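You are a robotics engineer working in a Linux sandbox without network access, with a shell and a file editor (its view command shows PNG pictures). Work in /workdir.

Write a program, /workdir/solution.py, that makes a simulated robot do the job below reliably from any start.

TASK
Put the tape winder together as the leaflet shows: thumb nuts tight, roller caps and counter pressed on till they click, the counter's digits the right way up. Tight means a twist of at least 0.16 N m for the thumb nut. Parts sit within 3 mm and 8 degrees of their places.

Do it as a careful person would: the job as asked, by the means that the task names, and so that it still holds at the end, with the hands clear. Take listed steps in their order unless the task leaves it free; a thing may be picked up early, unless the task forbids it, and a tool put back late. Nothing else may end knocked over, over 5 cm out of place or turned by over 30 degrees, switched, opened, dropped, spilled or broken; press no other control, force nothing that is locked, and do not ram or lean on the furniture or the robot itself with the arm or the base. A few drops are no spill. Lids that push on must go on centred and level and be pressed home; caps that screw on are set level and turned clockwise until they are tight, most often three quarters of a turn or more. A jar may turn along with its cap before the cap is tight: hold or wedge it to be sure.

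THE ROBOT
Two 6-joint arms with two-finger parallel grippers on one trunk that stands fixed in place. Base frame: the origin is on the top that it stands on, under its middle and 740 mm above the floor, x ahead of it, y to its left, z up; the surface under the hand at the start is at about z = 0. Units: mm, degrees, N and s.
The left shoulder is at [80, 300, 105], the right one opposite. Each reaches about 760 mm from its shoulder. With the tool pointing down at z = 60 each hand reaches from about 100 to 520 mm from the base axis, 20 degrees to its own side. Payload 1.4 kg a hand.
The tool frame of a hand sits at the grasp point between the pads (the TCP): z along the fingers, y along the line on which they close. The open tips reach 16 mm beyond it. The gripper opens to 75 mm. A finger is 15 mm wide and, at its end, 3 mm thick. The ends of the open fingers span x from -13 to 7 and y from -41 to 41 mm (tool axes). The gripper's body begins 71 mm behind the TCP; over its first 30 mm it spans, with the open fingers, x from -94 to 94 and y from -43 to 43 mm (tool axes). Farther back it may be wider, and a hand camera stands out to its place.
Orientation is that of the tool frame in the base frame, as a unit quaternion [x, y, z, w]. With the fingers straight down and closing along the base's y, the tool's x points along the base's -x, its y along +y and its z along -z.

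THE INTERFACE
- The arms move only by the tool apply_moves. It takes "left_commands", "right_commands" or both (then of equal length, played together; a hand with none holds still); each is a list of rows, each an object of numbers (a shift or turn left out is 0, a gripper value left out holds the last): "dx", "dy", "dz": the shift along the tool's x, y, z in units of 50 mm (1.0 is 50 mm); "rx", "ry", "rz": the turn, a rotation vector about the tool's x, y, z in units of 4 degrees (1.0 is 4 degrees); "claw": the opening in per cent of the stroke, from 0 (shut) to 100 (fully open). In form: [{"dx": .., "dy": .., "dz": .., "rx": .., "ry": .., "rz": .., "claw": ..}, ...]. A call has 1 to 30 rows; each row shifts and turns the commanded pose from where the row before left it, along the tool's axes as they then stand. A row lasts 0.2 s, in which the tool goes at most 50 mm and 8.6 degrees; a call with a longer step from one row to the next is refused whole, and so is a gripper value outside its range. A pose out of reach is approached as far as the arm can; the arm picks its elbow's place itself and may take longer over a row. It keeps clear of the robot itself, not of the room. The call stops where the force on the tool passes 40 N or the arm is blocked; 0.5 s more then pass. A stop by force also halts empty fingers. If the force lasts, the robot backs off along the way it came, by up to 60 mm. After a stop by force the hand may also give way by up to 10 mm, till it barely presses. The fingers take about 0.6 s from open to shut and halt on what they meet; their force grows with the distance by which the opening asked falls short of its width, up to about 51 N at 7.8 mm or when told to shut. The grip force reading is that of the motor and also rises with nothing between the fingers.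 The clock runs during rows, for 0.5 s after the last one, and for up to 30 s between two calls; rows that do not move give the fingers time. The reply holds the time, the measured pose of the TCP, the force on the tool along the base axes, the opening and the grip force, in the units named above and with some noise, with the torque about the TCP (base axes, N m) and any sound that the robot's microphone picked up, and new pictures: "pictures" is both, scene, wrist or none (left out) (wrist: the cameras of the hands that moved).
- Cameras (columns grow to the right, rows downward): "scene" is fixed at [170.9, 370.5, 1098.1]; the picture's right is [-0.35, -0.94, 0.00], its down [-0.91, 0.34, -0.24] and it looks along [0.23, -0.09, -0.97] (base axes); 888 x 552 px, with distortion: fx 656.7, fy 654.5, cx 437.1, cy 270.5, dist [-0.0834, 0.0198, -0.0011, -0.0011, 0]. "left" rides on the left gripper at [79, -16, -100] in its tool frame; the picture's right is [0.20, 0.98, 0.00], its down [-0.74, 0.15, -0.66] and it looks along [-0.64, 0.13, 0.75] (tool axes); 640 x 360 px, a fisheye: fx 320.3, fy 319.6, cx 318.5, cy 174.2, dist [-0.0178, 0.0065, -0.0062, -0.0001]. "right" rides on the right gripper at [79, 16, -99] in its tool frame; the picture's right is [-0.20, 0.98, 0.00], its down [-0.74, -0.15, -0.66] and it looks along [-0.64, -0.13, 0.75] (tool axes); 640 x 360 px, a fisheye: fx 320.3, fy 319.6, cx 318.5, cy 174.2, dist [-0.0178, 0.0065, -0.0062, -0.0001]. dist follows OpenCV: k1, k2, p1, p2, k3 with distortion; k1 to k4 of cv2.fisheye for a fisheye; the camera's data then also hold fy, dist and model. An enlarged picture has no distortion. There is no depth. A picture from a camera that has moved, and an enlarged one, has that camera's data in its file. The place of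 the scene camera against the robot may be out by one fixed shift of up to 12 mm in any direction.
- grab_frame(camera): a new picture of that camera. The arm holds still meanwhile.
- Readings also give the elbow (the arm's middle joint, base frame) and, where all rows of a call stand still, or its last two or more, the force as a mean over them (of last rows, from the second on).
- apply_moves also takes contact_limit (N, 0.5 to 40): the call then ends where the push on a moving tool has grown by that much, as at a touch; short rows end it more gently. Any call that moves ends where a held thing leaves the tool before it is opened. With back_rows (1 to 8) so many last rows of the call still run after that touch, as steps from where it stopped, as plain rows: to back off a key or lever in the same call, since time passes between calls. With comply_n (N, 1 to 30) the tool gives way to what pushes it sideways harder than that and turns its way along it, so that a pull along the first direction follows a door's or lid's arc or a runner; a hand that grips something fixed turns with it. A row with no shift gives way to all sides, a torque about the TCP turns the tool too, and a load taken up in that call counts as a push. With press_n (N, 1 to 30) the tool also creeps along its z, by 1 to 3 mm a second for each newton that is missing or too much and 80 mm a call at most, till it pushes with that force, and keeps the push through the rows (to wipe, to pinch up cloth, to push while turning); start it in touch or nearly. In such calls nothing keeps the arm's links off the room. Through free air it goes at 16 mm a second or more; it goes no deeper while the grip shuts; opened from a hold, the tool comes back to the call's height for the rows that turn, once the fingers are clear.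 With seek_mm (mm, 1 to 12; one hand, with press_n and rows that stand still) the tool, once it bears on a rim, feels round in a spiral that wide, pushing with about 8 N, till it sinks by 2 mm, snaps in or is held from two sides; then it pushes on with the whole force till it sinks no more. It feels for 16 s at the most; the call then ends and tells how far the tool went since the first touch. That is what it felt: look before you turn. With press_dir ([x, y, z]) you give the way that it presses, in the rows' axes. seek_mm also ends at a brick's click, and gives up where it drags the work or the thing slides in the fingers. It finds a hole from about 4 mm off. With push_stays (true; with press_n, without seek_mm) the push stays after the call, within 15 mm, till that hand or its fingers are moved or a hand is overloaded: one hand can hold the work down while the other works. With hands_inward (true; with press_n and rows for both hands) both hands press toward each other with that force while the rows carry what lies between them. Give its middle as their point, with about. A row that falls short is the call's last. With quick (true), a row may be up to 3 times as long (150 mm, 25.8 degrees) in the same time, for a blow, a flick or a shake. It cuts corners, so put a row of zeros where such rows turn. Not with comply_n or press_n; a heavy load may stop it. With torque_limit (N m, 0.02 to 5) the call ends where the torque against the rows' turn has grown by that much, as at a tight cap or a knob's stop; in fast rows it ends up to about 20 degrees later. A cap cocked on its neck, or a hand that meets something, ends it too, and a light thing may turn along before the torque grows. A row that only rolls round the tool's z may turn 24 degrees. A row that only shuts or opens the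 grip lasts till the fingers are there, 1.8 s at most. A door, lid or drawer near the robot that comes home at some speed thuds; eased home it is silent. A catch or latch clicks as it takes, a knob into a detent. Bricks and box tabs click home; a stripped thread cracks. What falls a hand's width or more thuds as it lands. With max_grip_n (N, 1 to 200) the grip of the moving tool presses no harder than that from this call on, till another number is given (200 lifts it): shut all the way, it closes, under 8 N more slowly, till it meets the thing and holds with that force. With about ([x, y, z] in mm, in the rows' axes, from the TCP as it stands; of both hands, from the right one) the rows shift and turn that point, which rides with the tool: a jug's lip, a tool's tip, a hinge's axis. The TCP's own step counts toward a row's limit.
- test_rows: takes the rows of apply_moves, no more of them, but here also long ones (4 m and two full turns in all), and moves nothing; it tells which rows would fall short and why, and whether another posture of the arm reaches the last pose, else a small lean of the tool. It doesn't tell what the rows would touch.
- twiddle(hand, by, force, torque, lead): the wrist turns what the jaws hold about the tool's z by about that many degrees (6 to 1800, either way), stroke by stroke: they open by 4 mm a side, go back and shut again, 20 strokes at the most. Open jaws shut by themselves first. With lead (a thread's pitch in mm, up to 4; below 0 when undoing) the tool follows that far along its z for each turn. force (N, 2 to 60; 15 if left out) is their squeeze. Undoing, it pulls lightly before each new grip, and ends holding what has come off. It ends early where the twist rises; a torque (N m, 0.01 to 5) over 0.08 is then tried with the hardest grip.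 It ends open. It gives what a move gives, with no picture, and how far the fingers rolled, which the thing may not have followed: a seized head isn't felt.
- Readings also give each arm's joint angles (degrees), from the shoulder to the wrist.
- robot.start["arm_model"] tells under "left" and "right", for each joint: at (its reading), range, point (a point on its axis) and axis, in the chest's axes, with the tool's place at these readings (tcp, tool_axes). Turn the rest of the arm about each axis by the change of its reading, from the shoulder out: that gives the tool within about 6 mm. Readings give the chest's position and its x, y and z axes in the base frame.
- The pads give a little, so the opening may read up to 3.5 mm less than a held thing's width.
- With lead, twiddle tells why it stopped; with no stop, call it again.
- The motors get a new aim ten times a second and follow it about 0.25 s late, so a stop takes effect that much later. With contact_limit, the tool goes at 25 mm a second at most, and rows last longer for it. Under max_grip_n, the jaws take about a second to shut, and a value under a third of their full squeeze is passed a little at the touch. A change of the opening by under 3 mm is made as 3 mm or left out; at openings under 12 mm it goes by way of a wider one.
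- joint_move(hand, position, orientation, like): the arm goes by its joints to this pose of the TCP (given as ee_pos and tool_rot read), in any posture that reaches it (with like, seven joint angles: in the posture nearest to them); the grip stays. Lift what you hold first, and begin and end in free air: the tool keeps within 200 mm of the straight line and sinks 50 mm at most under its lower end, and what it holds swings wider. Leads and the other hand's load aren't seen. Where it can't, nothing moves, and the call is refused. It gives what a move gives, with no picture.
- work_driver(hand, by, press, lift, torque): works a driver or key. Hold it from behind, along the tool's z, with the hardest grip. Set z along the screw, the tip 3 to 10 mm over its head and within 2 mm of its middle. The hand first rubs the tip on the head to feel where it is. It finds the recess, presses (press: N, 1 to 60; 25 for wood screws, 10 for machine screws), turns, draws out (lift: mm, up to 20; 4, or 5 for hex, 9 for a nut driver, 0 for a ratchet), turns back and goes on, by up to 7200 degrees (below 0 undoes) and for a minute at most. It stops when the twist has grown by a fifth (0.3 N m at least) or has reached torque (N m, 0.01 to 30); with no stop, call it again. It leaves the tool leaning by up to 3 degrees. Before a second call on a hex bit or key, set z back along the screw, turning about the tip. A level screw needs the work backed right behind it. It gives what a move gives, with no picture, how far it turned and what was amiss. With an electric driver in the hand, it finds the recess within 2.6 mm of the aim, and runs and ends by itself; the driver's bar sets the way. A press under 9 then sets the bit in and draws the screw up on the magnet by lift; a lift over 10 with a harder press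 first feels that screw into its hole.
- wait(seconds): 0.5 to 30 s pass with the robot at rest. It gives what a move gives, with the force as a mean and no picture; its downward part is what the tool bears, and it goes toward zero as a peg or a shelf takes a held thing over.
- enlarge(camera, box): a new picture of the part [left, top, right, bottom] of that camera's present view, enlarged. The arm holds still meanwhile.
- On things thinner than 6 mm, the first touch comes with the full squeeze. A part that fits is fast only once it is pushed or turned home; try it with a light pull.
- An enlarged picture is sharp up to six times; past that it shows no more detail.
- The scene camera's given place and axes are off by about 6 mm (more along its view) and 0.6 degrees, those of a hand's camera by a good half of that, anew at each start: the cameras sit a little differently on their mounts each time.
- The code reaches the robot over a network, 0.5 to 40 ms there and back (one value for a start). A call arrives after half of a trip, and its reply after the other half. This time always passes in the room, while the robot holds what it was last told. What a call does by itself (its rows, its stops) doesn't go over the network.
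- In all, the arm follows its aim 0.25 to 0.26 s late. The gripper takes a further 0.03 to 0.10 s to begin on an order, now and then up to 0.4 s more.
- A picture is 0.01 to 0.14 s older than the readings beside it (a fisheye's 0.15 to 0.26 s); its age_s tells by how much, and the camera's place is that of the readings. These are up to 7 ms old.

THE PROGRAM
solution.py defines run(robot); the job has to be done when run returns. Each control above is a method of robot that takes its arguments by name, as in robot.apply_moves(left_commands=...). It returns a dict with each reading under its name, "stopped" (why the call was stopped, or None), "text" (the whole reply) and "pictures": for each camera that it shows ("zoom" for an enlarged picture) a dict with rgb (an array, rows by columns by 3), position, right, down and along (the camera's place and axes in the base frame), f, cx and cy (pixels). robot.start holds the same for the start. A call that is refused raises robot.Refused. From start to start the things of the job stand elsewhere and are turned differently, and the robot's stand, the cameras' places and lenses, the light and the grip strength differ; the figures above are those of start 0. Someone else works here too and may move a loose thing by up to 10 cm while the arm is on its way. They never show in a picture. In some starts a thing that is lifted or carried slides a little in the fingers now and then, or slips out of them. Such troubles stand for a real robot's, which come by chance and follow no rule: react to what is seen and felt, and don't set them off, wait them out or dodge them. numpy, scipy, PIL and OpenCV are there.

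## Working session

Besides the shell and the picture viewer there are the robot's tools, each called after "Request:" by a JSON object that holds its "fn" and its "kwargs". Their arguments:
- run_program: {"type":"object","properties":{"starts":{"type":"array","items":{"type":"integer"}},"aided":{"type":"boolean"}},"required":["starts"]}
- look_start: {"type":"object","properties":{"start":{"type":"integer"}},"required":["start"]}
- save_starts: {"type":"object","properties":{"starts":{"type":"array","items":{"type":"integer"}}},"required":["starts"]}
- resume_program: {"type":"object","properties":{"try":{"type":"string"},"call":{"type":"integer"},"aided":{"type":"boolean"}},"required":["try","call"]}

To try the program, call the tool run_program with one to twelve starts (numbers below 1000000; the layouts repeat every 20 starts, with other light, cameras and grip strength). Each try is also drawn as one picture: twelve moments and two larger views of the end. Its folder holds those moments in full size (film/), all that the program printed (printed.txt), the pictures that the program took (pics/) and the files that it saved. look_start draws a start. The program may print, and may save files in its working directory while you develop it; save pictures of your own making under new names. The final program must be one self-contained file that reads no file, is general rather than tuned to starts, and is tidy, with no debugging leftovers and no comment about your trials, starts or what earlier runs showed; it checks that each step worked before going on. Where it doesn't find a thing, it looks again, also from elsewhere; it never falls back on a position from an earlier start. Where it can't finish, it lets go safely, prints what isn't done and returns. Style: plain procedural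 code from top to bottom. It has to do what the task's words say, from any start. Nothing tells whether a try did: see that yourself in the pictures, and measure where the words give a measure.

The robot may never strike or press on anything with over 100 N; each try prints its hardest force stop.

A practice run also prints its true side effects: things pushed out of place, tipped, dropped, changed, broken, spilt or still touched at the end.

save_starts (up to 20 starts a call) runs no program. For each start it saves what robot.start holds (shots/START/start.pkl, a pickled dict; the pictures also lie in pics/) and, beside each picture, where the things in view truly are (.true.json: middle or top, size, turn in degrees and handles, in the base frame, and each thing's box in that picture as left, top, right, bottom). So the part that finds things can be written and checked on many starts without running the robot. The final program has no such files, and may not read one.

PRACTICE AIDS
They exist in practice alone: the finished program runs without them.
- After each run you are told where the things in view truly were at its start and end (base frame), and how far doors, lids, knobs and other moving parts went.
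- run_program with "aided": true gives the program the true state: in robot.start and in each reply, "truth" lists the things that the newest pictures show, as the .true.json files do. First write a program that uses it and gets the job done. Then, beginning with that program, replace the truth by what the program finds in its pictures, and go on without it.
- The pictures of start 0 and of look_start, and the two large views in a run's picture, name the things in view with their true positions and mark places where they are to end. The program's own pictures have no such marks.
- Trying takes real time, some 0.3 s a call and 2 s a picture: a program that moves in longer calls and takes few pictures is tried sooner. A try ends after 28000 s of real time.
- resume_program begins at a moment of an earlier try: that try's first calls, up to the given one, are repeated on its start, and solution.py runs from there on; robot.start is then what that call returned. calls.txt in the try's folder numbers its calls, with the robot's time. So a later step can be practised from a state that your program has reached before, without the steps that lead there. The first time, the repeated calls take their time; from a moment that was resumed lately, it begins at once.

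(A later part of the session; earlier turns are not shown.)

```bash
cd /workdir && cat src/p3.py src/p4.py
```

```text
# ---------------------------------------------------------------- finding the camera, the base and the arm's errors

def park_right_arm():
    """Draws the idle right hand back from the work."""
    position = np.array(S.reply['right_ee_pos'])
    axes = Rotation.from_quat(S.reply['right_tool_rot']).as_matrix()
    way = np.array([210, -330, max(position[2], 150)]) - position
    count = int(np.linalg.norm(way) / 25) + 1
    row = dict(zip(('dx', 'dy', 'dz'), (axes.T @ way / count / 50).tolist()))
    take_in(S.robot.apply_moves(right_commands=[row] * count))


def calibrate_camera():
    """Finds how the camera sits on the hand from pictures of the fingers."""
    pictures = []
    for gap in (9, 41, 75):
        set_claw(gap)
        pictures.append(place_camera(box_picture(190, 80, 450, 280), np.eye(4)))

    def edges_of(picture, T):
        edges = np.vstack(picture.fingers.edges)
        return edges[in_frame(picture, project(picture, apply(T, edges[:, :3])))]

    T, share = fit_edges(pictures, edges_of, np.eye(4), (3, 3, 3, 0.35, 0.35, 0.35),
                         (45, 35, 25, 16, 10, 6, 4, 3, 2), np.eye(4))
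    note('fingers', untwist(T), share)
    if share > 0.6:
        S.mount = inv(T) @ S.mount
    return share > 0.6


def best_rectangle(points, votes, half_x, half_y):
    """The pose at which a rectangle covers the most votes in a view from above, and their mean there."""
    cells = np.array([(x, y, 0) for x in range(2 - half_x, half_x, 4) for y in range(2 - half_y, half_y, 4)])
    scores = np.array([correlate(votes, apply(turn(2, yaw), cells), 1, 4) for yaw in range(0, 180, 3)])
    yaw, row, column = np.unravel_index(scores.argmax(), scores.shape)
    return shift(*points[row, column, :2], 0) @ turn(2, 3 * yaw), scores.max()


def guess_base(picture):
    """Rough poses of the base from the green of its plate, both ways round."""
    points, colours, seen = view_from_above(picture, middle_of_view(picture), 380, 13, 4)
    logs = np.log((colours + 8) / (np.percentile(colours[seen], 70, axis=0) + 8))
    green = seen & (logs[..., 1] - logs[..., 0] > 0.17) & (logs[..., 1] - logs[..., 2] > 0.02)
    T, score = best_rectangle(points, green - 0.4 * (seen & ~green & (logs.mean(-1) > -0.8)), 135, 80)
    return [T, T @ turn(2, 180)] if score > 0.15 else []


def place_base(T):
    S.base.pose = T
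    for thing in S.things:
        if thing.seat is not None:
            thing.pose = T @ thing.seat


def find_base(picture):
    """The base's pose in a picture, wherever it has got to, or None."""
    before, fits = S.base.pose, []
    for guess in guess_base(picture) + [before] * bool(S.things):
        place_base(guess)
        T, _ = fit_thing(picture, S.base, guess, (30, 30, 30, 6, 6, 6), 20)
        place_base(T)
        fits.append(fit_thing(picture, S.base, T, (30, 30, 30, 6, 6, 6), 8))
    note('base guesses', [share for _, share in fits])
    place_base(before)
    T, share = max(fits, key=lambda fit: fit[1], default=(None, 0))
    return T if share > 0.55 else None


def search_base():
    """Looks round for the base and returns the picture that shows it."""
    for angle, distance, z, tilt in ((0, 250, 200, 20), (-15, 210, 190, 16), (15, 320, 220, 25), (-40, 250, 200, 20),
                                     (40, 250, 200, 20), (0, 370, 220, 28)):
        travel(hand_pose(polar(angle, distance, z), angle, tilt))
        picture = wide_picture()
        T = find_base(picture)
        if T is not None:
            place_base(T)
            return picture
    raise Trouble('the winder base was not found')


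def fit_arm(sightings):
    """Fits the joints' offsets and flex, and the base's pose, to sightings of the base from several postures."""
    first = true_pose(sightings[0][0]) @ sightings[0][1]
    level = shift(*first[:2, 3], 0) @ turn(2, heading(first[:3, 0]))
    loads = [weights(q) for q, _ in sightings]
    usual_flex = np.array([0, 0.09, 0.08, 0.6, 0.5, 0])
    spread = np.r_[1e-3, [4] * 5, 1e-3, 0.05, 0.1, 0.5, 0.7, 1e-3, 40, 40, 3, 0.02, 0.02, 10, [0.15] * 3, [0.3] * 3]

    def misfit(x):
        x = x * spread
        to_base, mount = inv(level @ twist(x[12:18])), twist(x[18:])
        return np.concatenate([untwist(to_base @ forward(q + x[:6] + (usual_flex + x[6:12]) * load) @ mount @ seen)
                               / (0.5, 0.5, 0.4, 0.1, 0.1, 0.15) for (q, seen), load in zip(sightings, loads)])

    result = least_squares(lambda x: np.r_[misfit(x), x], np.zeros(24), loss='soft_l1', f_scale=2, max_nfev=25)
    x = result.x * spread
    S.offset, S.flex, S.base.pose = x[:6], usual_flex + x[6:12], level @ twist(x[12:18])
    S.tool = true_pose(S.q)
    note('arm', len(sightings), x[:12], 'rms', misfit(result.x).reshape(-1, 6).std(0)) if len(sightings) > 10 else 0
    return twist(x[18:])


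def pose_looking_at(point, yaw, tilt, distance):
    """The tool's pose from which the camera sees the point at a distance, well clear of the fingers."""
    T = hand_pose((0, 0, 0), yaw, tilt)
    return shift(*(point - apply(T @ S.mount, distance * np.array([0, -0.42, 0.91])))) @ T


def calibrate_arm():
    """Looks at the base from many postures to learn how far the joint readings are from the truth."""
    loose = (10, 10, 10, 3, 3, 3)
    picture = search_base()
    sightings = [(picture.q, inv(picture.tool) @ S.base.pose)]
    fit_arm(sightings)
    for x, yaw, tilt, distance in ((0, 0, 20, 260), (40, -35, 15, 240), (-40, -45, 32, 250), (-50, 0, 40, 230),
                                   (-40, 40, 30, 230), (30, 45, 18, 230), (70, 10, 5, 200), (60, -60, 20, 210),
                                   (-60, -15, 20, 200), (0, 15, 35, 280)):
        point = apply(S.base.pose, (x, 0, 20))
        T = pose_looking_at(point, bearing(point) + yaw, tilt, distance)
        travel(true_pose(raised(T, 125)))
        picture = wide_picture()
        T = swing_onto_edges(picture, S.base, S.base.pose, 6 if len(sightings) < 5 else 2)
        T, share = fit_thing(picture, S.base, T, loose, 7)
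        if share > 0.55:
            sightings.append((picture.q, inv(picture.tool) @ T))
            mount = fit_arm(sightings)
    if len(sightings) < 6:
        raise Trouble('the base was not seen well enough to guide the arm')
    S.mount = mount @ S.mount
    note(len(sightings), 'base', untwist(S.base.pose))
    S.things.append(S.base)
    plate = apply(T, [(x, y, PLATE_HEIGHT) for x in range(-120, 121, 10) for y in range(-70, 71, 10)])
    pixels = project(picture, plate)
    S.balance = PLATE_COLOUR / np.median(sample(picture.image, pixels[in_frame(picture, pixels)]), axis=0)


def begin(robot):
    vars(S).clear()
    S.robot, S.held, S.started, S.things, S.trays, S.clicked = robot, None, None, [], {}, False
    S.aim, S.offset, S.flex, S.bias, S.balance = None, np.zeros(6), np.zeros(6), np.zeros(6), np.ones(3)
    S.base = SimpleNamespace(name='winder base', form=BASE, reach=157, pose=np.eye(4), seat=None)
    take_in(robot.start)
    S.aim, S.command = S.q, forward(S.q)
    camera = robot.start['pictures']['left']
    seat = shift(*camera['position'])
    seat[:3, :3] = Rotation.from_matrix(np.c_[camera['right'], camera['down'], camera['along']]).as_matrix()
    S.mount = inv(S.tool) @ seat
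    S.lens = as_picture(camera)
    park_right_arm()
    travel(true_pose(raised(hand_pose(S.tool[:3, 3], bearing(S.tool[:3, 3]), 20), 200)))
    for angle in (25, 50, -20, 0):
        travel(hand_pose(polar(angle, 250, 200), angle, 20))
        if calibrate_camera():
            return
    raise Trouble('the fingers were not seen clearly')


# ---------------------------------------------------------------- finding the parts

def new_part(name, pose, share):
    return SimpleNamespace(name=name, pose=pose, seat=None, share=share, **vars(KINDS[name]))


def colour_misfit(picture, part, T):
    """How unlike its kind a part at T is in colour."""
    points = apply(T, part.patch)
    pixels = project(picture, points)
    seen = in_frame(picture, pixels) & unhidden(picture, points, part)
    return np.median(colour_gap(sample(picture.image, pixels[seen]), part.colour)) if seen.mean() > 0.3 else 9


def middle(part):
    return apply(part.pose, (0, 0, part.height / 2))


def lowest(form, T):
    return apply(T, outer_points(form))[:, 2].min()


def resting_poses(name, angle, floors):
    """The ways in which a kind of part can rest on floors, leaning by an angle."""
    sort, square = KINDS[name], name == 'counter'
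    turns = [turn(2, way) @ turn(1, angle) @ turn(2, spin)
             for way in range(0, 360, 12 if square or 45 <= angle <= 90 else 40 if angle % 180 else 360)
             for spin in range(0, 360, 90 if square and angle % 180 else 360)]
    return [shift(0, 0, floor - lowest(sort.form, T)) @ T for T in turns for floor in floors]


def along_sight(picture, points, z):
    """Where the lines of sight through the points pass a height."""
    rays = points - picture.eye
    return picture.eye + rays * (z - picture.eye[2]) / rays[..., 2:]


def sighted_at(picture, point, sort, T):
    """A pose moved sideways till the middle of the part's upper side is in line with a point."""
    centre = apply(T, (0, 0, sort.patch[0, 2]))
    return shift(*along_sight(picture, point, centre[2]) - centre) @ T


def guess_parts(picture, name, poses):
    """Parts of a kind at rough poses, the likeliest first. Tile by tile of the view from above, the picture is
    compared with the colour and the edges that each of the given poses would show there."""
    sort, guesses = KINDS[name], []
    level, step = TRAY_FLOOR + sort.patch[0, 2], 1.25 if sort.reach < 40 else 2
    for tile in middle_of_view(picture) + [(x, y, level) for x in range(-240, 241, 120) for y in range(-240, 241, 120)]:
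        points, colours, seen = view_from_above(picture, tile, 70 + 1.5 * sort.reach, level, step)
        seen[seen] = past_fingers(picture, points[seen], 3)
        inner = seen & (np.abs(points - tile).max(-1) < 61)
        alike = seen & (colour_gap(colours, sort.colour) < 1.3)
        directions = edge_directions(colours, 0.9) * seen[..., None]
        for pose in poses if (inner & alike).sum() > 20 else []:
            T = sighted_at(picture, tile, sort, pose)
            eye = apply(inv(T), picture.eye)
            edges = outline(sort.form, eye)
            edges = edges[~hidden(edges[:, :3], eye, sort.form.solids, -0.3)]
            spots, ends, patch = (along_sight(picture, apply(T, p), level) - tile
                                  for p in (edges[:, :3], edges[:, :3] + 0.1 * edges[:, 3:], sort.patch))
            along = doubled(*((ends - spots) / np.linalg.norm(ends - spots + 1e-9, axis=1, keepdims=True)).T[:2])
            score = sum(correlate(directions[..., k], spots, along[:, k], step) for k in (0, 1))
            score *= correlate(alike, patch, 1, step) > 0.55
            peaks = inner & (score > 0.2) & (score == cv2.dilate(score, np.ones((15, 15))))
            guesses += [(value, point, pose) for value, point in zip(score[peaks], points[peaks])]
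    guesses.sort(key=lambda guess: -guess[0])
    parts = [new_part(name, sighted_at(picture, point, sort, pose), value) for value, point, pose in guesses[:200]]
    return [part for part in parts if is_new(part)]


def fit_loose(picture, part, leeway, tipping, slack):
    """Fits a loose part whose height and lean are known so well. A crank is also tried with its knob turned to the
    darkest place."""
    spread = (max(leeway, 5), max(leeway, 5), leeway, tipping, tipping, 6 if part.keyed else 0.01)
    fits = [fit_thing(picture, part, part.pose if tipping > 1 else upright(part.pose), spread, slack)]
    if part.name == 'crank flange':
        knob = post(*KNOB, 0, 4, 16)[:, :3]
        T = min((fits[0][0] @ turn(2, yaw) for yaw in range(0, 360, 2)),
                key=lambda T: sample(picture.image, project(picture, apply(T, knob))).mean())
        fits += [fit_thing(picture, part, T @ turn(2, yaw), spread, 2) for yaw in (0, -8, 8)]
    return max(fits, key=lambda fit: fit[1])


def over_plate(T):
    return (np.abs(apply(inv(S.base.pose), T[:3, 3])[:2]) < (135, 80)).all()


def over_leaflet(T):
    x, y, _ = apply(inv(S.base.pose), T[:3, 3])
    return abs(x) < 300 and y > 215


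def spot_parts(picture, name):
    """The upright parts of a kind that a picture shows on the trays, each with the share of its edges that are seen."""
    tried = []
    for part in guess_parts(picture, name, resting_poses(name, 0, [TRAY_FLOOR])):
        if len(tried) < 8 and all(apart(part.pose, other.pose) > part.reach for other in tried if other.share > 0.8):
            part.pose, part.share = fit_loose(picture, part, 2, 0.2, 2.5)
            tried.append(part)
    return [part for part in tried if part.share > 0.55 and colour_misfit(picture, part, part.pose) < 1.2]


def examine(guesses):
    """Takes a close picture of a place, fits the best guesses for each way of resting there, and returns the one
    that explains most of the picture's edges, or None."""
    picture = close_picture(apply(guesses[0].pose, outer_points(guesses[0].form)), 25)
    tried, fits = [], []
    for part in guesses:
        alike = [T for T in tried if abs(lean(T) - lean(part.pose)) < 1]
        if len(alike) < (8 if part.keyed else 4) and all(angle_between(T, part.pose) > 20 or apart(T, part.pose) > 6
                                                        for T in alike):
            tried.append(part.pose)
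            part.pose, part.share = fit_loose(picture, part, 15, 6, 3.5)
            note('   stray?', part.name, middle(part), 'lean', lean(tried[-1]), lean(part.pose), part.share, len(visible_edges(picture, part, part.pose)), colour_misfit(picture, part, part.pose))
            if part.share > 0.55 and colour_misfit(picture, part, part.pose) < 1.5 and is_new(part):
                fits.append(part)
    return max(fits, default=None, key=lambda part: (part.share - 0.45 + 0.05 * (lean(part.pose) < 4)) *
               len(visible_edges(picture, part, part.pose))**0.5)


def spot_stray(picture, name):
    """A part of a kind that is not known yet, however it lies, or None."""
    sort, found = KINDS[name], []
    floors = (3, 22, 45) if sort.reach > 27 else (7,) if name == 'counter' else (7, 40)
    guesses = sorted((part for angle in (0, *sort.leans)
                      for part in guess_parts(picture, name, resting_poses(name, angle, floors))), key=lambda part: -part.share)
    for _ in range(3):
        if guesses and not any(part and part.share > 0.75 for part in found):
            spots = along_sight(picture, np.array([middle(part) for part in guesses]), 10)
            here = np.linalg.norm(spots - spots[0], axis=1) < sort.reach
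            found.append(examine([part for part, near in zip(guesses, here) if near]))
            guesses = [part for part, near in zip(guesses, here) if not near]
    return max(filter(None, found), default=None, key=lambda part: part.share)


def is_new(part):
    """Whether a part is none of the known ones, nor a drawing on the leaflet."""
    if over_leaflet(part.pose) or middle(part)[2] < -5:
        return False
    return all(np.linalg.norm(middle(part) - middle(other)) > 0.6 * part.reach for other in S.things[1:])


def look_towards(point, distance=290):
    """Brings the camera over a point, or as near to that as the arm can, and takes a wide picture."""
    least = np.interp(radius(point), (300, 700), (14, 33))
    poses = [pose_looking_at(point, bearing(point), tilt, distance) for tilt in np.arange(least, max(least, 26) + 1, 3)]
    travel(true_pose(raised(next((T for T in poses if readings_for(T) is not None), poses[0]), 130)))
    return wide_picture()


def known(name):
    return [thing for thing in S.things if thing.name == name]


def forget(part):
    S.things = [thing for thing in S.things if thing is not part]


def tray_views():
    return apply(S.base.pose, [(-285, 40, 0), (285, 20, 0), (-285, 120, 0), (285, 110, 0)])


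def find_tray(picture, side):
    """Updates the pose of the left or right tray from its colour."""
    points, colours, seen = view_from_above(picture, middle_of_view(picture), 300, 8, 4)
    seen[seen] = unhidden(picture, points[seen])
    votes = seen * (1.5 * (colour_gap(colours, TRAY_COLOURS[side]) < (0.9, 0.6)[side]) - 0.5)
    T, score = best_rectangle(points, votes, 122, 122)
    note('tray', untwist(T), score)
    if score > 0.3 or side not in S.trays:
        S.trays[side] = T


def off_rims(points):
    """How far points lie beside the trays' rims."""
    return np.min([np.abs(np.abs(apply(inv(T), points)[..., :2]).max(-1) - 119) - 5 for T in S.trays.values()], axis=0)


def survey():
    """Looks for the parts on both sides of the base, and keeps the best seen where there seem to be too many."""
    for number, point in enumerate(tray_views()):
        picture = look_towards(point)
        found = [part for name in KINDS for part in spot_parts(picture, name)]
        for part in sorted(found, key=lambda part: -part.share - part.reach / 200):
            if all(apart(part.pose, other.pose) > 0.8 * (part.reach + other.reach) for other in S.things[1:]):
                S.things.append(part)
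                note('found', part.name, part.pose[:3, 3], heading(part.pose[:3, 0]), part.share)
                if len(known(part.name)) > sum(job.name == part.name for job in JOBS):
                    forget(min(known(part.name), key=lambda other: other.share))
        if number < 2:
            find_tray(picture, number)


def search(name, near):
    """Looks for one more part of a kind: near a point first, then on the trays and all round the base."""
    around = apply(S.base.pose, [(x, y, 0) for x, y in ((0, 0), (-130, 130), (130, 130), (200, -120), (0, -150),
                                                        (-200, -150), (420, 60), (-380, -100))])
    for point in [near] + sorted([*tray_views(), *around], key=lambda point: np.linalg.norm(point - near)):
        part = spot_stray(look_towards(np.r_[point[:2], 0]), name)
        if part:
            S.things.append(part)
            return
    raise Trouble('a ' + name + ' was not found')
```

```bash
cd /workdir && cat src/p5.py src/p7.py
```

```text
# ---------------------------------------------------------------- planning a grasp

SET_DOWN_TILTS = range(-43, 42, 4)


def grasp_pose(part, yaw, tilt, side=0):
    """The tool's pose with a standing or leaning part's axis between the pads and the fingertips at the part's height
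    for that, or with a fallen part's thickest place between the pads."""
    T = hand_pose((0, 0, 0), yaw, tilt, side)
    tips = apply(T, [(x, y * grip_width(part, yaw) / 2, 16) for x in (-6, 7) for y in (-1, 1)])[:, 2].min()
    if fallen(part):
        place = apply(part.pose, (0, 0, 0.6 * part.height)) - apply(T, (0, 0, 10))
        return shift(*place[:2], max(place[2], lowest(part.form, part.pose) + 2.5 - tips)) @ T
    pinch = apply(T, (0.6 + 0.15 * (tilt - 20), 0, 16))
    return part.pose @ turn(2, -heading(part.pose[:3, 0])) @ shift(-pinch[0], -pinch[1], part.grip_z - tips) @ T


def fallen(part):
    return lean(part.pose) > 33


def grip_width(part, yaw):
    """The part's width between fingers that face along yaw."""
    if part.name == 'counter':
        return 32 if abs(turn(2, yaw)[:3, 1] @ part.pose[:3, 1]) > 0.7 else 40
    return 24 if 'flange' in part.name else 2 * part.reach


def within_reach(T, spare=10):
    """Whether the arm reaches T with something to spare."""
    outward = polar(bearing(T[:3, 3]), spare, 0) - polar(0, 0, 0)
    return all(readings_for(shift(*way) @ T) is not None for way in (outward + (0, 0, 6), -outward))


def awkwardness(T, room):
    """A cost for working at T with that much room round the hand."""
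    away = abs(wrap(heading(T[:3, 1]) - 90 - bearing(T[:3, 3])))
    return away / 10 + away**2 / 1000 + 1.5 * max(0, 16 - room) if room > 4 else np.inf


def grasp_cost(part, T, yaw):
    """A cost for taking a part with the tool at T, which grows where a fingertip comes down near a tray's rim."""
    gap = min(75, grip_width(part, yaw) + 18)
    tips = apply(T, [(x, side * (gap / 2 + 2), 17) for x in (-6, 7) for side in (-1, 1)])
    near_rim = max(0, 8 - off_rims(tips).min()) * (tips[:, 2].min() < RIM_HEIGHT + 4)
    return awkwardness(T, clearance(T, gap, part)) + 3 * near_rim if within_reach(T) else np.inf


def off_upright(part, T):
    """How far a part at T is from standing; a ring may stand on either end."""
    return min(lean(T), 180 - lean(T)) if part.name in ('full roll', 'empty core', 'guide roller') else lean(T)


def plan_placing(part, grip, width, job):
    """The cost of the best way to seat a part that is held so, and its turn on the seat."""
    options = []
    for spin in [0] if part.keyed else range(0, 360, 10):
        T = S.base.pose @ job.seat @ turn(2, spin) @ inv(grip)
        swung = [S.base.pose @ job.seat @ turn(2, spin + side * job.swing) @ inv(grip) for side in (-1, 1)]
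        poses = [shift(0, 0, z) @ P for P in [T] + swung for z in (0, job.top + 10)]
        if all(within_reach(P) for P in poses):
            room = min(clearance(T, width + 12, part), clearance(shift(0, 0, job.mouth) @ T, width, part))
            options.append((awkwardness(T, room) + 3 * (not all(within_reach(P, 20) for P in poses)), spin))
    return min(options, default=(np.inf, None))


def plan_grasp(part, job, steepest):
    """The best yaw, tilt and sideways tilt to take a part for a job, or just to move it, or None."""
    yaws = bearing(part.pose[:3, 3]) + np.arange(-70, 71, 10)
    if part.name == 'counter':
        yaws = heading(part.pose[:3, 0]) + np.arange(0, 360, 90)
    options = []
    for tilt in range(10, steepest + 1, 3):
        for yaw in yaws:
            for side in (0, -5, 5, -10, 10) if part.name == 'counter' else (0,):
                cost = grasp_cost(part, grasp_pose(part, yaw, tilt, side), yaw)
                options.append((cost + 0.5 * abs(tilt - 16) + 0.7 * abs(side), yaw, tilt, side))
    best, choice = np.inf, None
    for cost, yaw, tilt, side in sorted(options):
        if cost < best and job:
            grip = inv(grasp_pose(part, yaw, tilt)) @ part.pose
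            cost += plan_placing(part, grip, grip_width(part, yaw), job)[0]
        if cost < best:
            best, choice = cost, (yaw, tilt, side)
    note('plan', part.name, choice, best)
    return choice


def plan_righting(part):
    """The best yaw, tilt and sideways tilt to take a fallen part so that the hand can turn it upright, or None."""
    yaws = bearing(part.pose[:3, 3]) + np.arange(-60, 61, 15)
    if lean(part.pose) < 160:
        yaws = heading(part.pose[:3, 2]) + np.array([0, 180])
    elif part.name == 'counter':
        yaws = heading(part.pose[:3, 0]) + np.arange(0, 360, 90)
    options = []
    for yaw in yaws:
        for tilt in range(-40, 46, 5):
            for side in range(-30, 31, 10):
                T = grasp_pose(part, yaw, tilt, side)
                cost = grasp_cost(part, T, yaw)
                if cost < np.inf:
                    left = min(off_upright(part, hand_pose((0, 0, 0), 0, turned_to) @ inv(T) @ part.pose)
                               for turned_to in SET_DOWN_TILTS)
                    options.append((max(left, 15) + 0.3 * cost + abs(side) + 5 * (tilt < 0), yaw, tilt, side))
    note('righting', part.name, min(options, default=None))
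    return min(options)[1:] if options else None


def plan_setting_down():
    """The tool's pose that sets the held part on the table in front of the base, as nearly upright as it can, and
    facing as it will on the base if that matters."""
    options = []
    for spot in apply(S.base.pose, [(x, y, 0) for x in (40, -20, -80, -140) for y in (-150, -175)]):
        for away in (-50, -25, 0, 25, 50):
            for tilt in SET_DOWN_TILTS:
                T = hand_pose((0, 0, 0), bearing(spot) + away, tilt)
                floor = min(lowest(S.held.form, T @ S.grip), apply(T, [(-6, 0, 17), (7, 0, 17)])[:, 2].min() - 1)
                T = shift(*spot[:2] - (T @ S.grip)[:2, 3], -floor) @ T
                askew = S.held.keyed * abs(heading((inv(S.base.pose) @ T @ S.grip)[:3, 0]))
                cost = off_upright(S.held, T @ S.grip) + 0.05 * abs(away) + 0.07 * askew + 0.02 * radius(spot)
                options.append((cost, T))
    for _, T in sorted(options, key=lambda option: option[0]):
        if within_reach(T) and clearance(T, S.width + 12) > 6 and way_clearance(shift(0, 0, 22) @ T) > 6:
            return T
    raise Trouble('there is no place to set the ' + S.held.name + ' down')


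def new_job(name, place, z, mouth, inside, play, top=0, cant=0, swing=0):
    """Where a part goes on the base. Its foot meets its guide at the height mouth, with that much play, is on the
    guide below the height inside, and has to clear the height top before. It is offered with a cant, and needs room
    for a swing to both sides. The job keeps the heights as counted from the seat."""
    return SimpleNamespace(name=name, seat=shift(*place, z), mouth=mouth - z, inside=inside - z, play=play,
                           top=max(mouth, top) - z, cant=cant, swing=swing)


JOBS = ([new_job('counter', SOCKET, 14, 21.85, 19.5, 1.1)] +
        [new_job('lower flange', place, 17.5, 67.1, 65, 1.5) for place in SPINDLES] +
        [new_job('empty core', SPINDLES[1], 20.5, 37.5, 35, 1.1, top=67, cant=8),
         new_job('full roll', SPINDLES[0], 20.5, 37.5, 35, 1.1, top=67, cant=8),
         new_job('upper flange', SPINDLES[0], 40.7, 67.1, 65, 1.5),
         new_job('crank flange', SPINDLES[1], 40.7, 67.1, 65, 1.5)] +
        [new_job('thumb nut', place, 58.3, 67.1, 66.7, 1, swing=40) for place in SPINDLES] +
        [new_job('guide roller', place, 17.5, 51.9, 49.5, 1.1) for place in PINS] +
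        [new_job('roller cap', place, 44, 51.9, 50.9, 1) for place in PINS])


# ---------------------------------------------------------------- drawing a far part nearer

def free_spots(part):
    """Nearer places to which a part can slide in a straight line without meeting a tray's rim or another thing."""
    start, ticks = part.pose[:3, 3], np.arange(-160, 161, 10)
    spots = start + [(x, y, 0) for x in ticks for y in ticks if radius(start + (x, y, 0)) < radius(start) - 12]
    ways = np.linspace(start, spots, 24)
    room = np.min([off_rims(ways), (np.abs(apply(inv(S.base.pose), ways)[..., :2]) - (135, 80)).max(-1)] +
                  [np.linalg.norm((ways - other.pose[:3, 3])[..., :2], axis=-1) - other.reach
                   for other in S.things[1:] if other is not part], axis=0) - part.reach - 5
    return spots[(room >= np.minimum(room[0] - 1, 0)).all(0) & (room[-1] > 0)]


def fingertip_pose(point, tilt, roll):
    """The tool's pose with the lowest corner of the shut fingers at a point."""
    T = hand_pose((0, 0, 0), bearing(point), tilt) @ turn(2, roll)
    tips = apply(T, [(x, y, 17) for x in (-6, 0.5, 7) for y in (-2.8, 2.8)])
    return shift(*(point - np.r_[tips[:, :2].mean(0), tips[:, 2].min()])) @ T


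def finger_place(part, tilt, roll):
    """Where a fingertip can drag a part: on the near side of a flange's disc, in a ring's hole, else on the top.
    None if that is out of reach."""
    foot = part.pose[:3, 3]
    places = [foot + (0, 0, part.height - 5 * (part.name in ('full roll', 'empty core')))]
    if 'flange' in part.name:
        places = [polar(bearing(foot), radius(foot) - inset, foot[2] + 3) for inset in range(27, 41, 2)]
    return next((place for place in places
                 if readings_for(fingertip_pose(place + (0, 0, 4), tilt, roll)) is not None), None)


def plan_drag(part):
    """The tilt and roll of the hand, and the way for the part, that bring it nearest, or None. A finger that lies
    flatter than these attitudes allow does not touch with its pad, and slides."""
    foot, options = part.pose[:3, 3], []
    find_tray(look_towards(polar(bearing(foot), radius(foot) - 50, 0)), 0)
    attitudes = [(tilt, roll) for tilt in (25, 30, 35, 40) for roll in (0, -45, -90, 90)]
    spots = free_spots(part)
    for tilt, roll in attitudes + [(42, -98), (42, 98), (44, -107), (44, 107)]:
        start = finger_place(part, tilt, roll)
        if start is not None and clearance(fingertip_pose(start, tilt, roll), 0, part) > 5:
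            awkward = 0.3 * tilt + 0.03 * abs(roll) + 2 * (radius(foot) - radius(start))
            awkward += 10 * (not within_reach(fingertip_pose(start, tilt, roll)))
            options += [(max(radius(spot), 550) + 0.15 * np.linalg.norm(spot - foot) + awkward, tilt, roll, start, spot - foot)
                        for spot in spots]
    for _, tilt, roll, start, way in sorted(options, key=lambda option: option[0]):
        if all(clearance(fingertip_pose(start + share * way, tilt, roll), 0, part) > 7 for share in (1, 0.7, 0.35)):
            return tilt, roll, way
    return None


def drag(part, tilt, roll, way):
    """Lays a fingertip on a part that is too far to grasp and slides it nearer, as long as it follows. The strokes
    are brisk, since the pad creeps on a slow one. The light core is only hooked, as a push would cock it."""
    note('drag', tilt, roll, way)
    set_claw(0)
    T = fingertip_pose(finger_place(part, tilt, roll), tilt, roll)
    travel(true_pose(raised(T, T[2, 3] + 36)))
    follow(part, 8)
    start = finger_place(part, tilt, roll)
    if start is None:
        return
    T = fingertip_pose(start, tilt, roll)
    steer([raised(T, T[2, 3] + 12), need(shift(0, 0, 2) @ T)], step=10)
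    length, force = np.linalg.norm(way), 0 if part.name == 'empty core' else 5
    steer([need(T)], push=(0, 0, -force))
    note('finger', (S.tool - T)[:3, 3], S.reply['left_contact_force'])
    for mark in np.linspace(12, length, int(length / 22) + 2):
        held, before = inv(S.tool) @ part.pose, part.pose
        goal = need(fingertip_pose(start + mark / length * way, tilt, roll))
        steer([goal], step=45, pause=False, push=force * (0.37 * way / length - (0, 0, 1)))
        note('finger', (S.tool - true_pose(goal))[:3, 3], S.reply['left_contact_force'])
        part.pose = shift(*(S.tool @ held - before)[:2, 3], 0) @ before
        if not look_at_loose(part, 8):
            part.pose = before
            break
        if np.linalg.norm(apply(inv(part.pose) @ S.tool, (0, 0, 17))[:2]) > part.reach - 3 or lean(part.pose) > 8:
            break
    relax()
    rise(35)
```

```bash
cd /workdir && cat src/p6.py
```

```text
# ---------------------------------------------------------------- taking a part

def joint_shifts(point, goal):
    """The turns of the waist, shoulder and wrist that bring a point on the hand to a goal, and the way in mm
    that each of them makes up."""
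    carried = apply(inv(S.tool), point)
    joints = np.eye(6)[[0, 1, 3]]
    rates = np.array([apply(true_pose(S.q + 0.1 * unit), carried) - point for unit in joints]).T / 0.1
    turns = np.linalg.solve(rates, goal - point)
    return turns[:, None] * joints, turns * np.linalg.norm(rates, axis=0)


def settle(point, goal, tolerances):
    """Brings a point on the hand to a goal. Joints stick and jump, so each one that is too far off backs away and
    creeps in from the same side every time, until it comes to rest near enough."""
    carried = apply(inv(S.tool), point)
    for _ in range(4):
        turns, ways = joint_shifts(apply(S.tool, carried), goal)
        off = np.abs(ways) > tolerances
        if not off.any():
            return
        moving = turns[off].any(0)
        goal_q = S.q + turns[off].sum(0)
        end = goal_q + moving * (FRICTION + BACKLASH + S.bias)
        start = end - moving * (2 * (FRICTION + BACKLASH) + RUN_UP)
        run_up = [end - moving * RUN_UP * share for share in np.linspace(0.9, 0, 7)]
        command([start, start] + run_up + [end], 12)
        S.bias = np.clip(S.bias + 0.5 * moving * (goal_q - S.q), -0.5, 0.5)
        note('   settle', ways, '->', joint_shifts(apply(S.tool, carried), goal)[1], S.bias)


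def look_at_loose(part, slack):
    """Updates a loose part's pose from a close picture; tells whether it was seen there."""
    picture = close_picture(apply(part.pose, outer_points(part.form)), 2.5 * slack + 10)
    T, share = fit_loose(picture, part, 2.5, 0.2, slack) if lean(part.pose) < 4 else (None, 0)
    if share < 0.7:
        leaning = fit_loose(picture, part, 5, 5, slack)
        T, share = leaning if leaning[1] > share + 0.08 else (T, share)
    seen = share > 0.55 and colour_misfit(picture, part, T) < 2.2
    note('loose', part.name, T[:3, 3], 'moved', T[:3, 3] - part.pose[:3, 3], 'lean', lean(T), share, colour_misfit(picture, part, T)) if share else 0
    if seen:
        part.pose = T
    return seen


def follow(part, slack):
    """Updates a loose part's pose; if it has gone, looks for it and gives up this try."""
    if not look_at_loose(part, slack):
        forget(part)
        rise(40)
        search(part.name, part.pose[:3, 3])
        raise Trouble('the ' + part.name + ' was not where it had been')


def look_in_hand():
    """Updates the held part's pose in the fingers; it may have slid, swung or been rolled by the pads."""
    part, spin = S.held, 2 if S.held.keyed else 0.01
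    expected = S.tool @ S.grip
    picture = close_picture(apply(expected, outer_points(part.form)), 25)
    T, share = fit_thing(picture, part, expected, (2, 2, 2, 2, 2, spin), 2.5)
    pinch = hand_pose(apply(S.tool, (0, 0, 10)), heading(S.tool[:3, 1]) - 90, 0)
    for slide in (shift(0, 0, 5), shift(0, 0, -6), turn(1, 10), turn(1, -10), turn(0, 7), turn(0, -7), turn(1, 22),
                  turn(1, -22), shift(0, 0, 10)):
        if share < 0.75:
            other = fit_thing(picture, part, pinch @ slide @ inv(pinch) @ expected, (3, 2, 4, 4, 6, 2 * spin), 3)
            T, share = other if other[1] > share + 0.05 else (T, share)
    note('held', part.name, untwist(inv(expected) @ T), share)
    if share < 0.5 or not holding():
        raise Trouble('the ' + part.name + ' was not seen in the fingers')
    S.grip = inv(S.tool) @ T


def holding():
    return S.width - 5 < S.gap < S.width + 3


def take(part, yaw, tilt, side):
    S.width, was_fallen = grip_width(part, yaw), fallen(part)
    set_claw(S.width + 18)
    T = grasp_pose(part, yaw, tilt, side)
    travel(true_pose(raised(T, T[2, 3] + part.height - part.grip_z + 18)))
    follow(part, 6)
    if fallen(part) != was_fallen:
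        raise Trouble('the ' + part.name + ' does not lie as it seemed to')
    T = grasp_pose(part, yaw, tilt, side)
    steer([raised(T, T[2, 3] + 16), need(shift(0, 0, 4) @ T)], step=12)
    for _ in range(3):
        follow(part, 3)
        goal = grasp_pose(part, yaw, tilt, side)[:3, 3]
        ways = joint_shifts(S.tool[:3, 3], goal)[1]
        if (np.abs(ways) < 2).all():
            break
        settle(S.tool[:3, 3], goal, (1.8, 1.4, 1.6))
        if (np.abs(ways) < 7).all():
            break
    note('grasp miss', untwist(inv(S.tool) @ grasp_pose(part, yaw, tilt, side)))
    set_claw(0, part.squeeze)
    note('gap', S.gap, S.width, S.reply['left_finger_force'])
    if not holding():
        set_claw(S.width + 18)
        raise Trouble('the fingers did not close on the ' + part.name)
    if not part.keyed:
        part.pose = part.pose @ turn(2, heading(part.pose[:3, :3].T @ S.tool[:3, 1]) - 90)
    S.held, S.grip = part, inv(S.tool) @ part.pose
    S.grip = shift(0, -apply(S.grip, (0, 0, part.grip_z + 5))[1], 0) @ S.grip


def lift():
    """Lifts the held part clear, also of any spindle or pin that it may be on."""
    foot = S.tool @ S.grip
    rise(max(25, (78 - foot[2, 3]) * over_plate(foot)))


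def let_go():
    """Opens the fingers, takes them clear and returns the part that they held."""
    part = S.held
    relax()
    part.pose, S.held = S.tool @ S.grip, None
    set_claw(S.width + 12)
    rise(40)
    return part


def set_down():
    """Sets the held part on the table and returns it."""
    T = plan_setting_down()
    note('set down', T[:3, 3], lean(T @ S.grip))
    travel(true_pose(raised(T, T[2, 3] + 25)))
    steer([need(shift(0, 0, 10) @ T), need(shift(0, 0, 2) @ T)], step=5)
    bear((0, 0, -1.5))
    return let_go()


# ---------------------------------------------------------------- putting a part on

def look_at_base():
    """Updates the poses of the base and of all that is on it, and returns the picture."""
    picture = box_picture(130, 0, 510, 230)
    T, share = fit_thing(picture, S.base, upright(S.base.pose), (3, 3, 1.5, 0.3, 0.3, 1), 3)
    if share < 0.6:
        wider = fit_thing(picture, S.base, upright(S.base.pose), (10, 10, 2, 0.3, 0.3, 4), 9)
        T, share = wider if wider[1] > share + 0.04 else (T, share)
    note('base', untwist(inv(upright(S.base.pose)) @ T), share)
    if share < 0.42:
        rise(40)
        search_base()
        raise Trouble('the base was not where it had been')
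    place_base(T)
    return picture


def look_at_work():
    """Updates the poses of the base and of the held part."""
    expected = S.tool @ S.grip
    T, share = fit_thing(look_at_base(), S.held, expected, (0.5, 0.5, 0.5, 0.5, 0.5, 0.5), 1.5)
    note('held?', untwist(inv(expected) @ T), share)
    if share < 0.6 or np.abs(untwist(inv(expected) @ T)).max() > 0.35 or not holding():
        look_in_hand()


def over_seat(job, spin, height, cant=0):
    """The tool's pose with the held part at a height over its seat, canted towards the hand."""
    return S.base.pose @ job.seat @ shift(0, 0, height) @ turn(2, spin) @ turn(1, -cant) @ inv(S.grip)


def off_seat(job):
    """The held part's pose as seen from its seat."""
    return inv(S.base.pose @ job.seat) @ S.tool @ S.grip


def way_to_mouth(job):
    """A canted ring aims a little short, so that its low side dips past the hub's edge."""
    aim = apply(S.base.pose @ job.seat, (0, 0, job.mouth)) - 0.2 * job.cant * (S.tool @ S.grip)[:3, 0]
    return joint_shifts((S.tool @ S.grip)[:3, 3], aim)


def line_up(job, spin):
    """Brings the held part to where the shoulder alone will lower it onto its guide."""
    steer([need(over_seat(job, spin, job.mouth + 9, job.cant))], step=10)
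    for _ in range(6):
        look_at_work()
        turns, ways = way_to_mouth(job)
        askew = angle_between(S.tool, over_seat(job, spin, 0, job.cant))
        note('line up', ways, 'askew', askew)
        if askew > 3:
            steer([need(over_seat(job, spin, job.mouth + 9, job.cant))], step=10)
        elif np.hypot(ways[0], ways[2]) < job.play and ways[1] > 1:
            return
        else:
            goal = true_pose(S.q + turns[0] + turns[2] + turns[1] * (1 - 7 / ways[1])) @ S.grip
            settle((S.tool @ S.grip)[:3, 3], goal[:3, 3], (0.6 * job.play, 3, 0.6 * job.play))
    raise Trouble('the ' + job.name + ' could not be lined up')


def bear(*forces):
    """Leads the joints so that the held part pushes with each of these forces in turn."""
    leads = [lead_for(S.q, force, S.grip[:3, 3]) for force in forces]
    command([S.q + lead + FRICTION * np.clip(lead, -1, 1) for lead in leads for _ in range(3)], step=12)


def relax():
    command([S.q] * 2, step=12)


def on_guide(job):
    x, y, z = off_seat(job)[:3, 3]
    return z < job.inside and np.hypot(x, y) < 1.2 + 0.6 * (job.inside - z)


def put_on(job):
    """Carries the held part to its guide and lowers it onto that."""
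    lift()
    look_in_hand()
    spin = plan_placing(S.held, S.grip, S.gap, job)[1]
    if spin is None:
        raise Trouble('the ' + job.name + ' cannot be put on as it lies in the fingers')
    travel(true_pose(raised(over_seat(job, spin, job.top + 16), 0)))
    look_at_work()
    if job.top > job.mouth:
        steer([need(over_seat(job, spin, job.top + 7))], step=10)
    for _ in range(6):
        line_up(job, spin)
        turns, ways = way_to_mouth(job)
        steer([S.q + turns[1] * (1 + 8 / ways[1])], step=3)
        for force in (4, 6, 6):
            if job.cant and (force == 4 or off_seat(job)[2, 3] > job.inside - 2.5):
                bear(2.5 * (S.tool @ S.grip)[:3, 0] + (0, 0, -force))
                note('   bear', untwist(off_seat(job)))
        if off_seat(job)[2, 3] > job.inside - 2.5:
            look_at_work()
        note('lowered', untwist(off_seat(job)), 'inside', job.inside, S.reply['left_contact_force'])
        if on_guide(job):
            return
    raise Trouble('the ' + job.name + ' did not find its guide')


def spin_on_seat(job):
    return heading(off_seat(job)[:3, 0])


def slide_home(job):
    """Lowers the held part along its guide, and jiggles it where it sticks."""
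    spin = 0 if S.held.keyed else spin_on_seat(job)
    for _ in range(9):
        height = off_seat(job)[2, 3]
        heights = np.linspace(height, max(height - 14, 0), 4)[1:]
        steer([need(over_seat(job, spin, z)) for z in heights], step=5, pause=False, push=(0, 0, -3))
        note('down', untwist(off_seat(job)), S.reply['left_contact_force'])
        if off_seat(job)[2, 3] < 2:
            return
        if off_seat(job)[2, 3] > height - 2:
            bear((3, 0, -2), (-3, 0, -2), (0, 3, -2), (0, -3, -2), (0, 0, -2))


def press_home(job):
    """Presses the held part down, harder and harder, till it clicks. Only later attempts go up to the hardest push."""
    spin = 0 if S.held.keyed else spin_on_seat(job)
    steer([need(over_seat(job, spin, max(off_seat(job)[2, 3] - 4, 1)))], step=5, pause=False, push=(0, 0, -3))
    set_claw(0)
    for force in range(11, min(32 + 4 * S.attempt, 44), 4):
        if S.clicked:
            return
        bear((0, 0, -force))
        note('press', force, S.reply['left_contact_force'], untwist(off_seat(job)))
    if not S.clicked:
        raise Trouble('the ' + job.name + ' did not click')


def stroke_ends(job, spin):
    """How far the hand can swing round the held nut to both sides."""
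    def free(spin):
        return all(within_reach(T) and clearance(T, S.width + 12, S.held) > 4
                   for T in (over_seat(job, spin, 0), over_seat(job, spin, job.mouth)))

    first = last = spin
    while first < spin + 60 and free(first + 10):
        first += 10
    while last > spin - 60 and free(last - 10):
        last -= 10
    return first, last


def regrip(job, grip, spin, height, force):
    """Opens the fingers, swings them back round the nut and shuts them again."""
    relax()
    set_claw(S.width + 12)
    S.grip = grip
    spins = np.linspace(spin - (spin - spin_on_seat(job)) % 360, spin, 14)[1:]
    steer([need(over_seat(job, turned_to, height)) for turned_to in spins], pause=False)
    set_claw(0, force)
    S.grip = inv(S.tool) @ S.base.pose @ job.seat @ shift(0, 0, height) @ turn(2, spin)
    if not holding():
        raise Trouble('the fingers did not close on the thumb nut')


def screw_home(job):
    """Turns the held nut clockwise, stroke by stroke, till it resists at its seat, and then tightens it."""
    grip, spin, height = S.grip, spin_on_seat(job), off_seat(job)[2, 3]
    first, last = stroke_ends(job, spin)
    set_claw(0, 14)
    for stroke in range(int(4000 / max(first - last, 40))):
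        try:
            steer([need(over_seat(job, turned_to, height)) for turned_to in np.arange(spin - 5, last - 1, -5)],
                  pause=False, push=(0, 0, -3), torque_limit=0.18)
            height -= THREAD_PITCH * (spin - last) / 360
            resists = False
        except Stop:
            resists = 'torque' in S.reply['stopped']
        if resists or stroke % 4 == 0:
            relax()
            look_at_work()
            note('stroke', stroke, first - last, 'expected', height, untwist(off_seat(job)), resists)
            height = off_seat(job)[2, 3]
        if (resists or height < -0.2) and height < 1:
            regrip(job, grip, spin_on_seat(job) + max(wrap(first - 10 - spin_on_seat(job)), 1), height, 40)
            if tighten(job, height, last):
                return
        spin = first
        regrip(job, grip, spin, height, 14)
    raise Trouble('the thumb nut did not come tight')


def tighten(job, height, last):
    """Turns the nut on in small steps till the twist is well over what is asked, or the stroke is used up."""
    spin = spin_on_seat(job)
    for turned_to in spin - np.arange(1.5, min((spin - last) % 360, 45), 1.5):
        steer([need(over_seat(job, turned_to, height))], pause=False, push=(0, 0, -2))
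        twist_on_nut = S.reply['left_wrist_torque'][2]
        note('   tighten', turned_to, spin_on_seat(job), twist_on_nut, (S.aim - S.q)[5])
        if twist_on_nut > TIGHT and (S.q - S.aim)[5] * STIFFNESS[5] > TIGHT:
            return True
    return False
```

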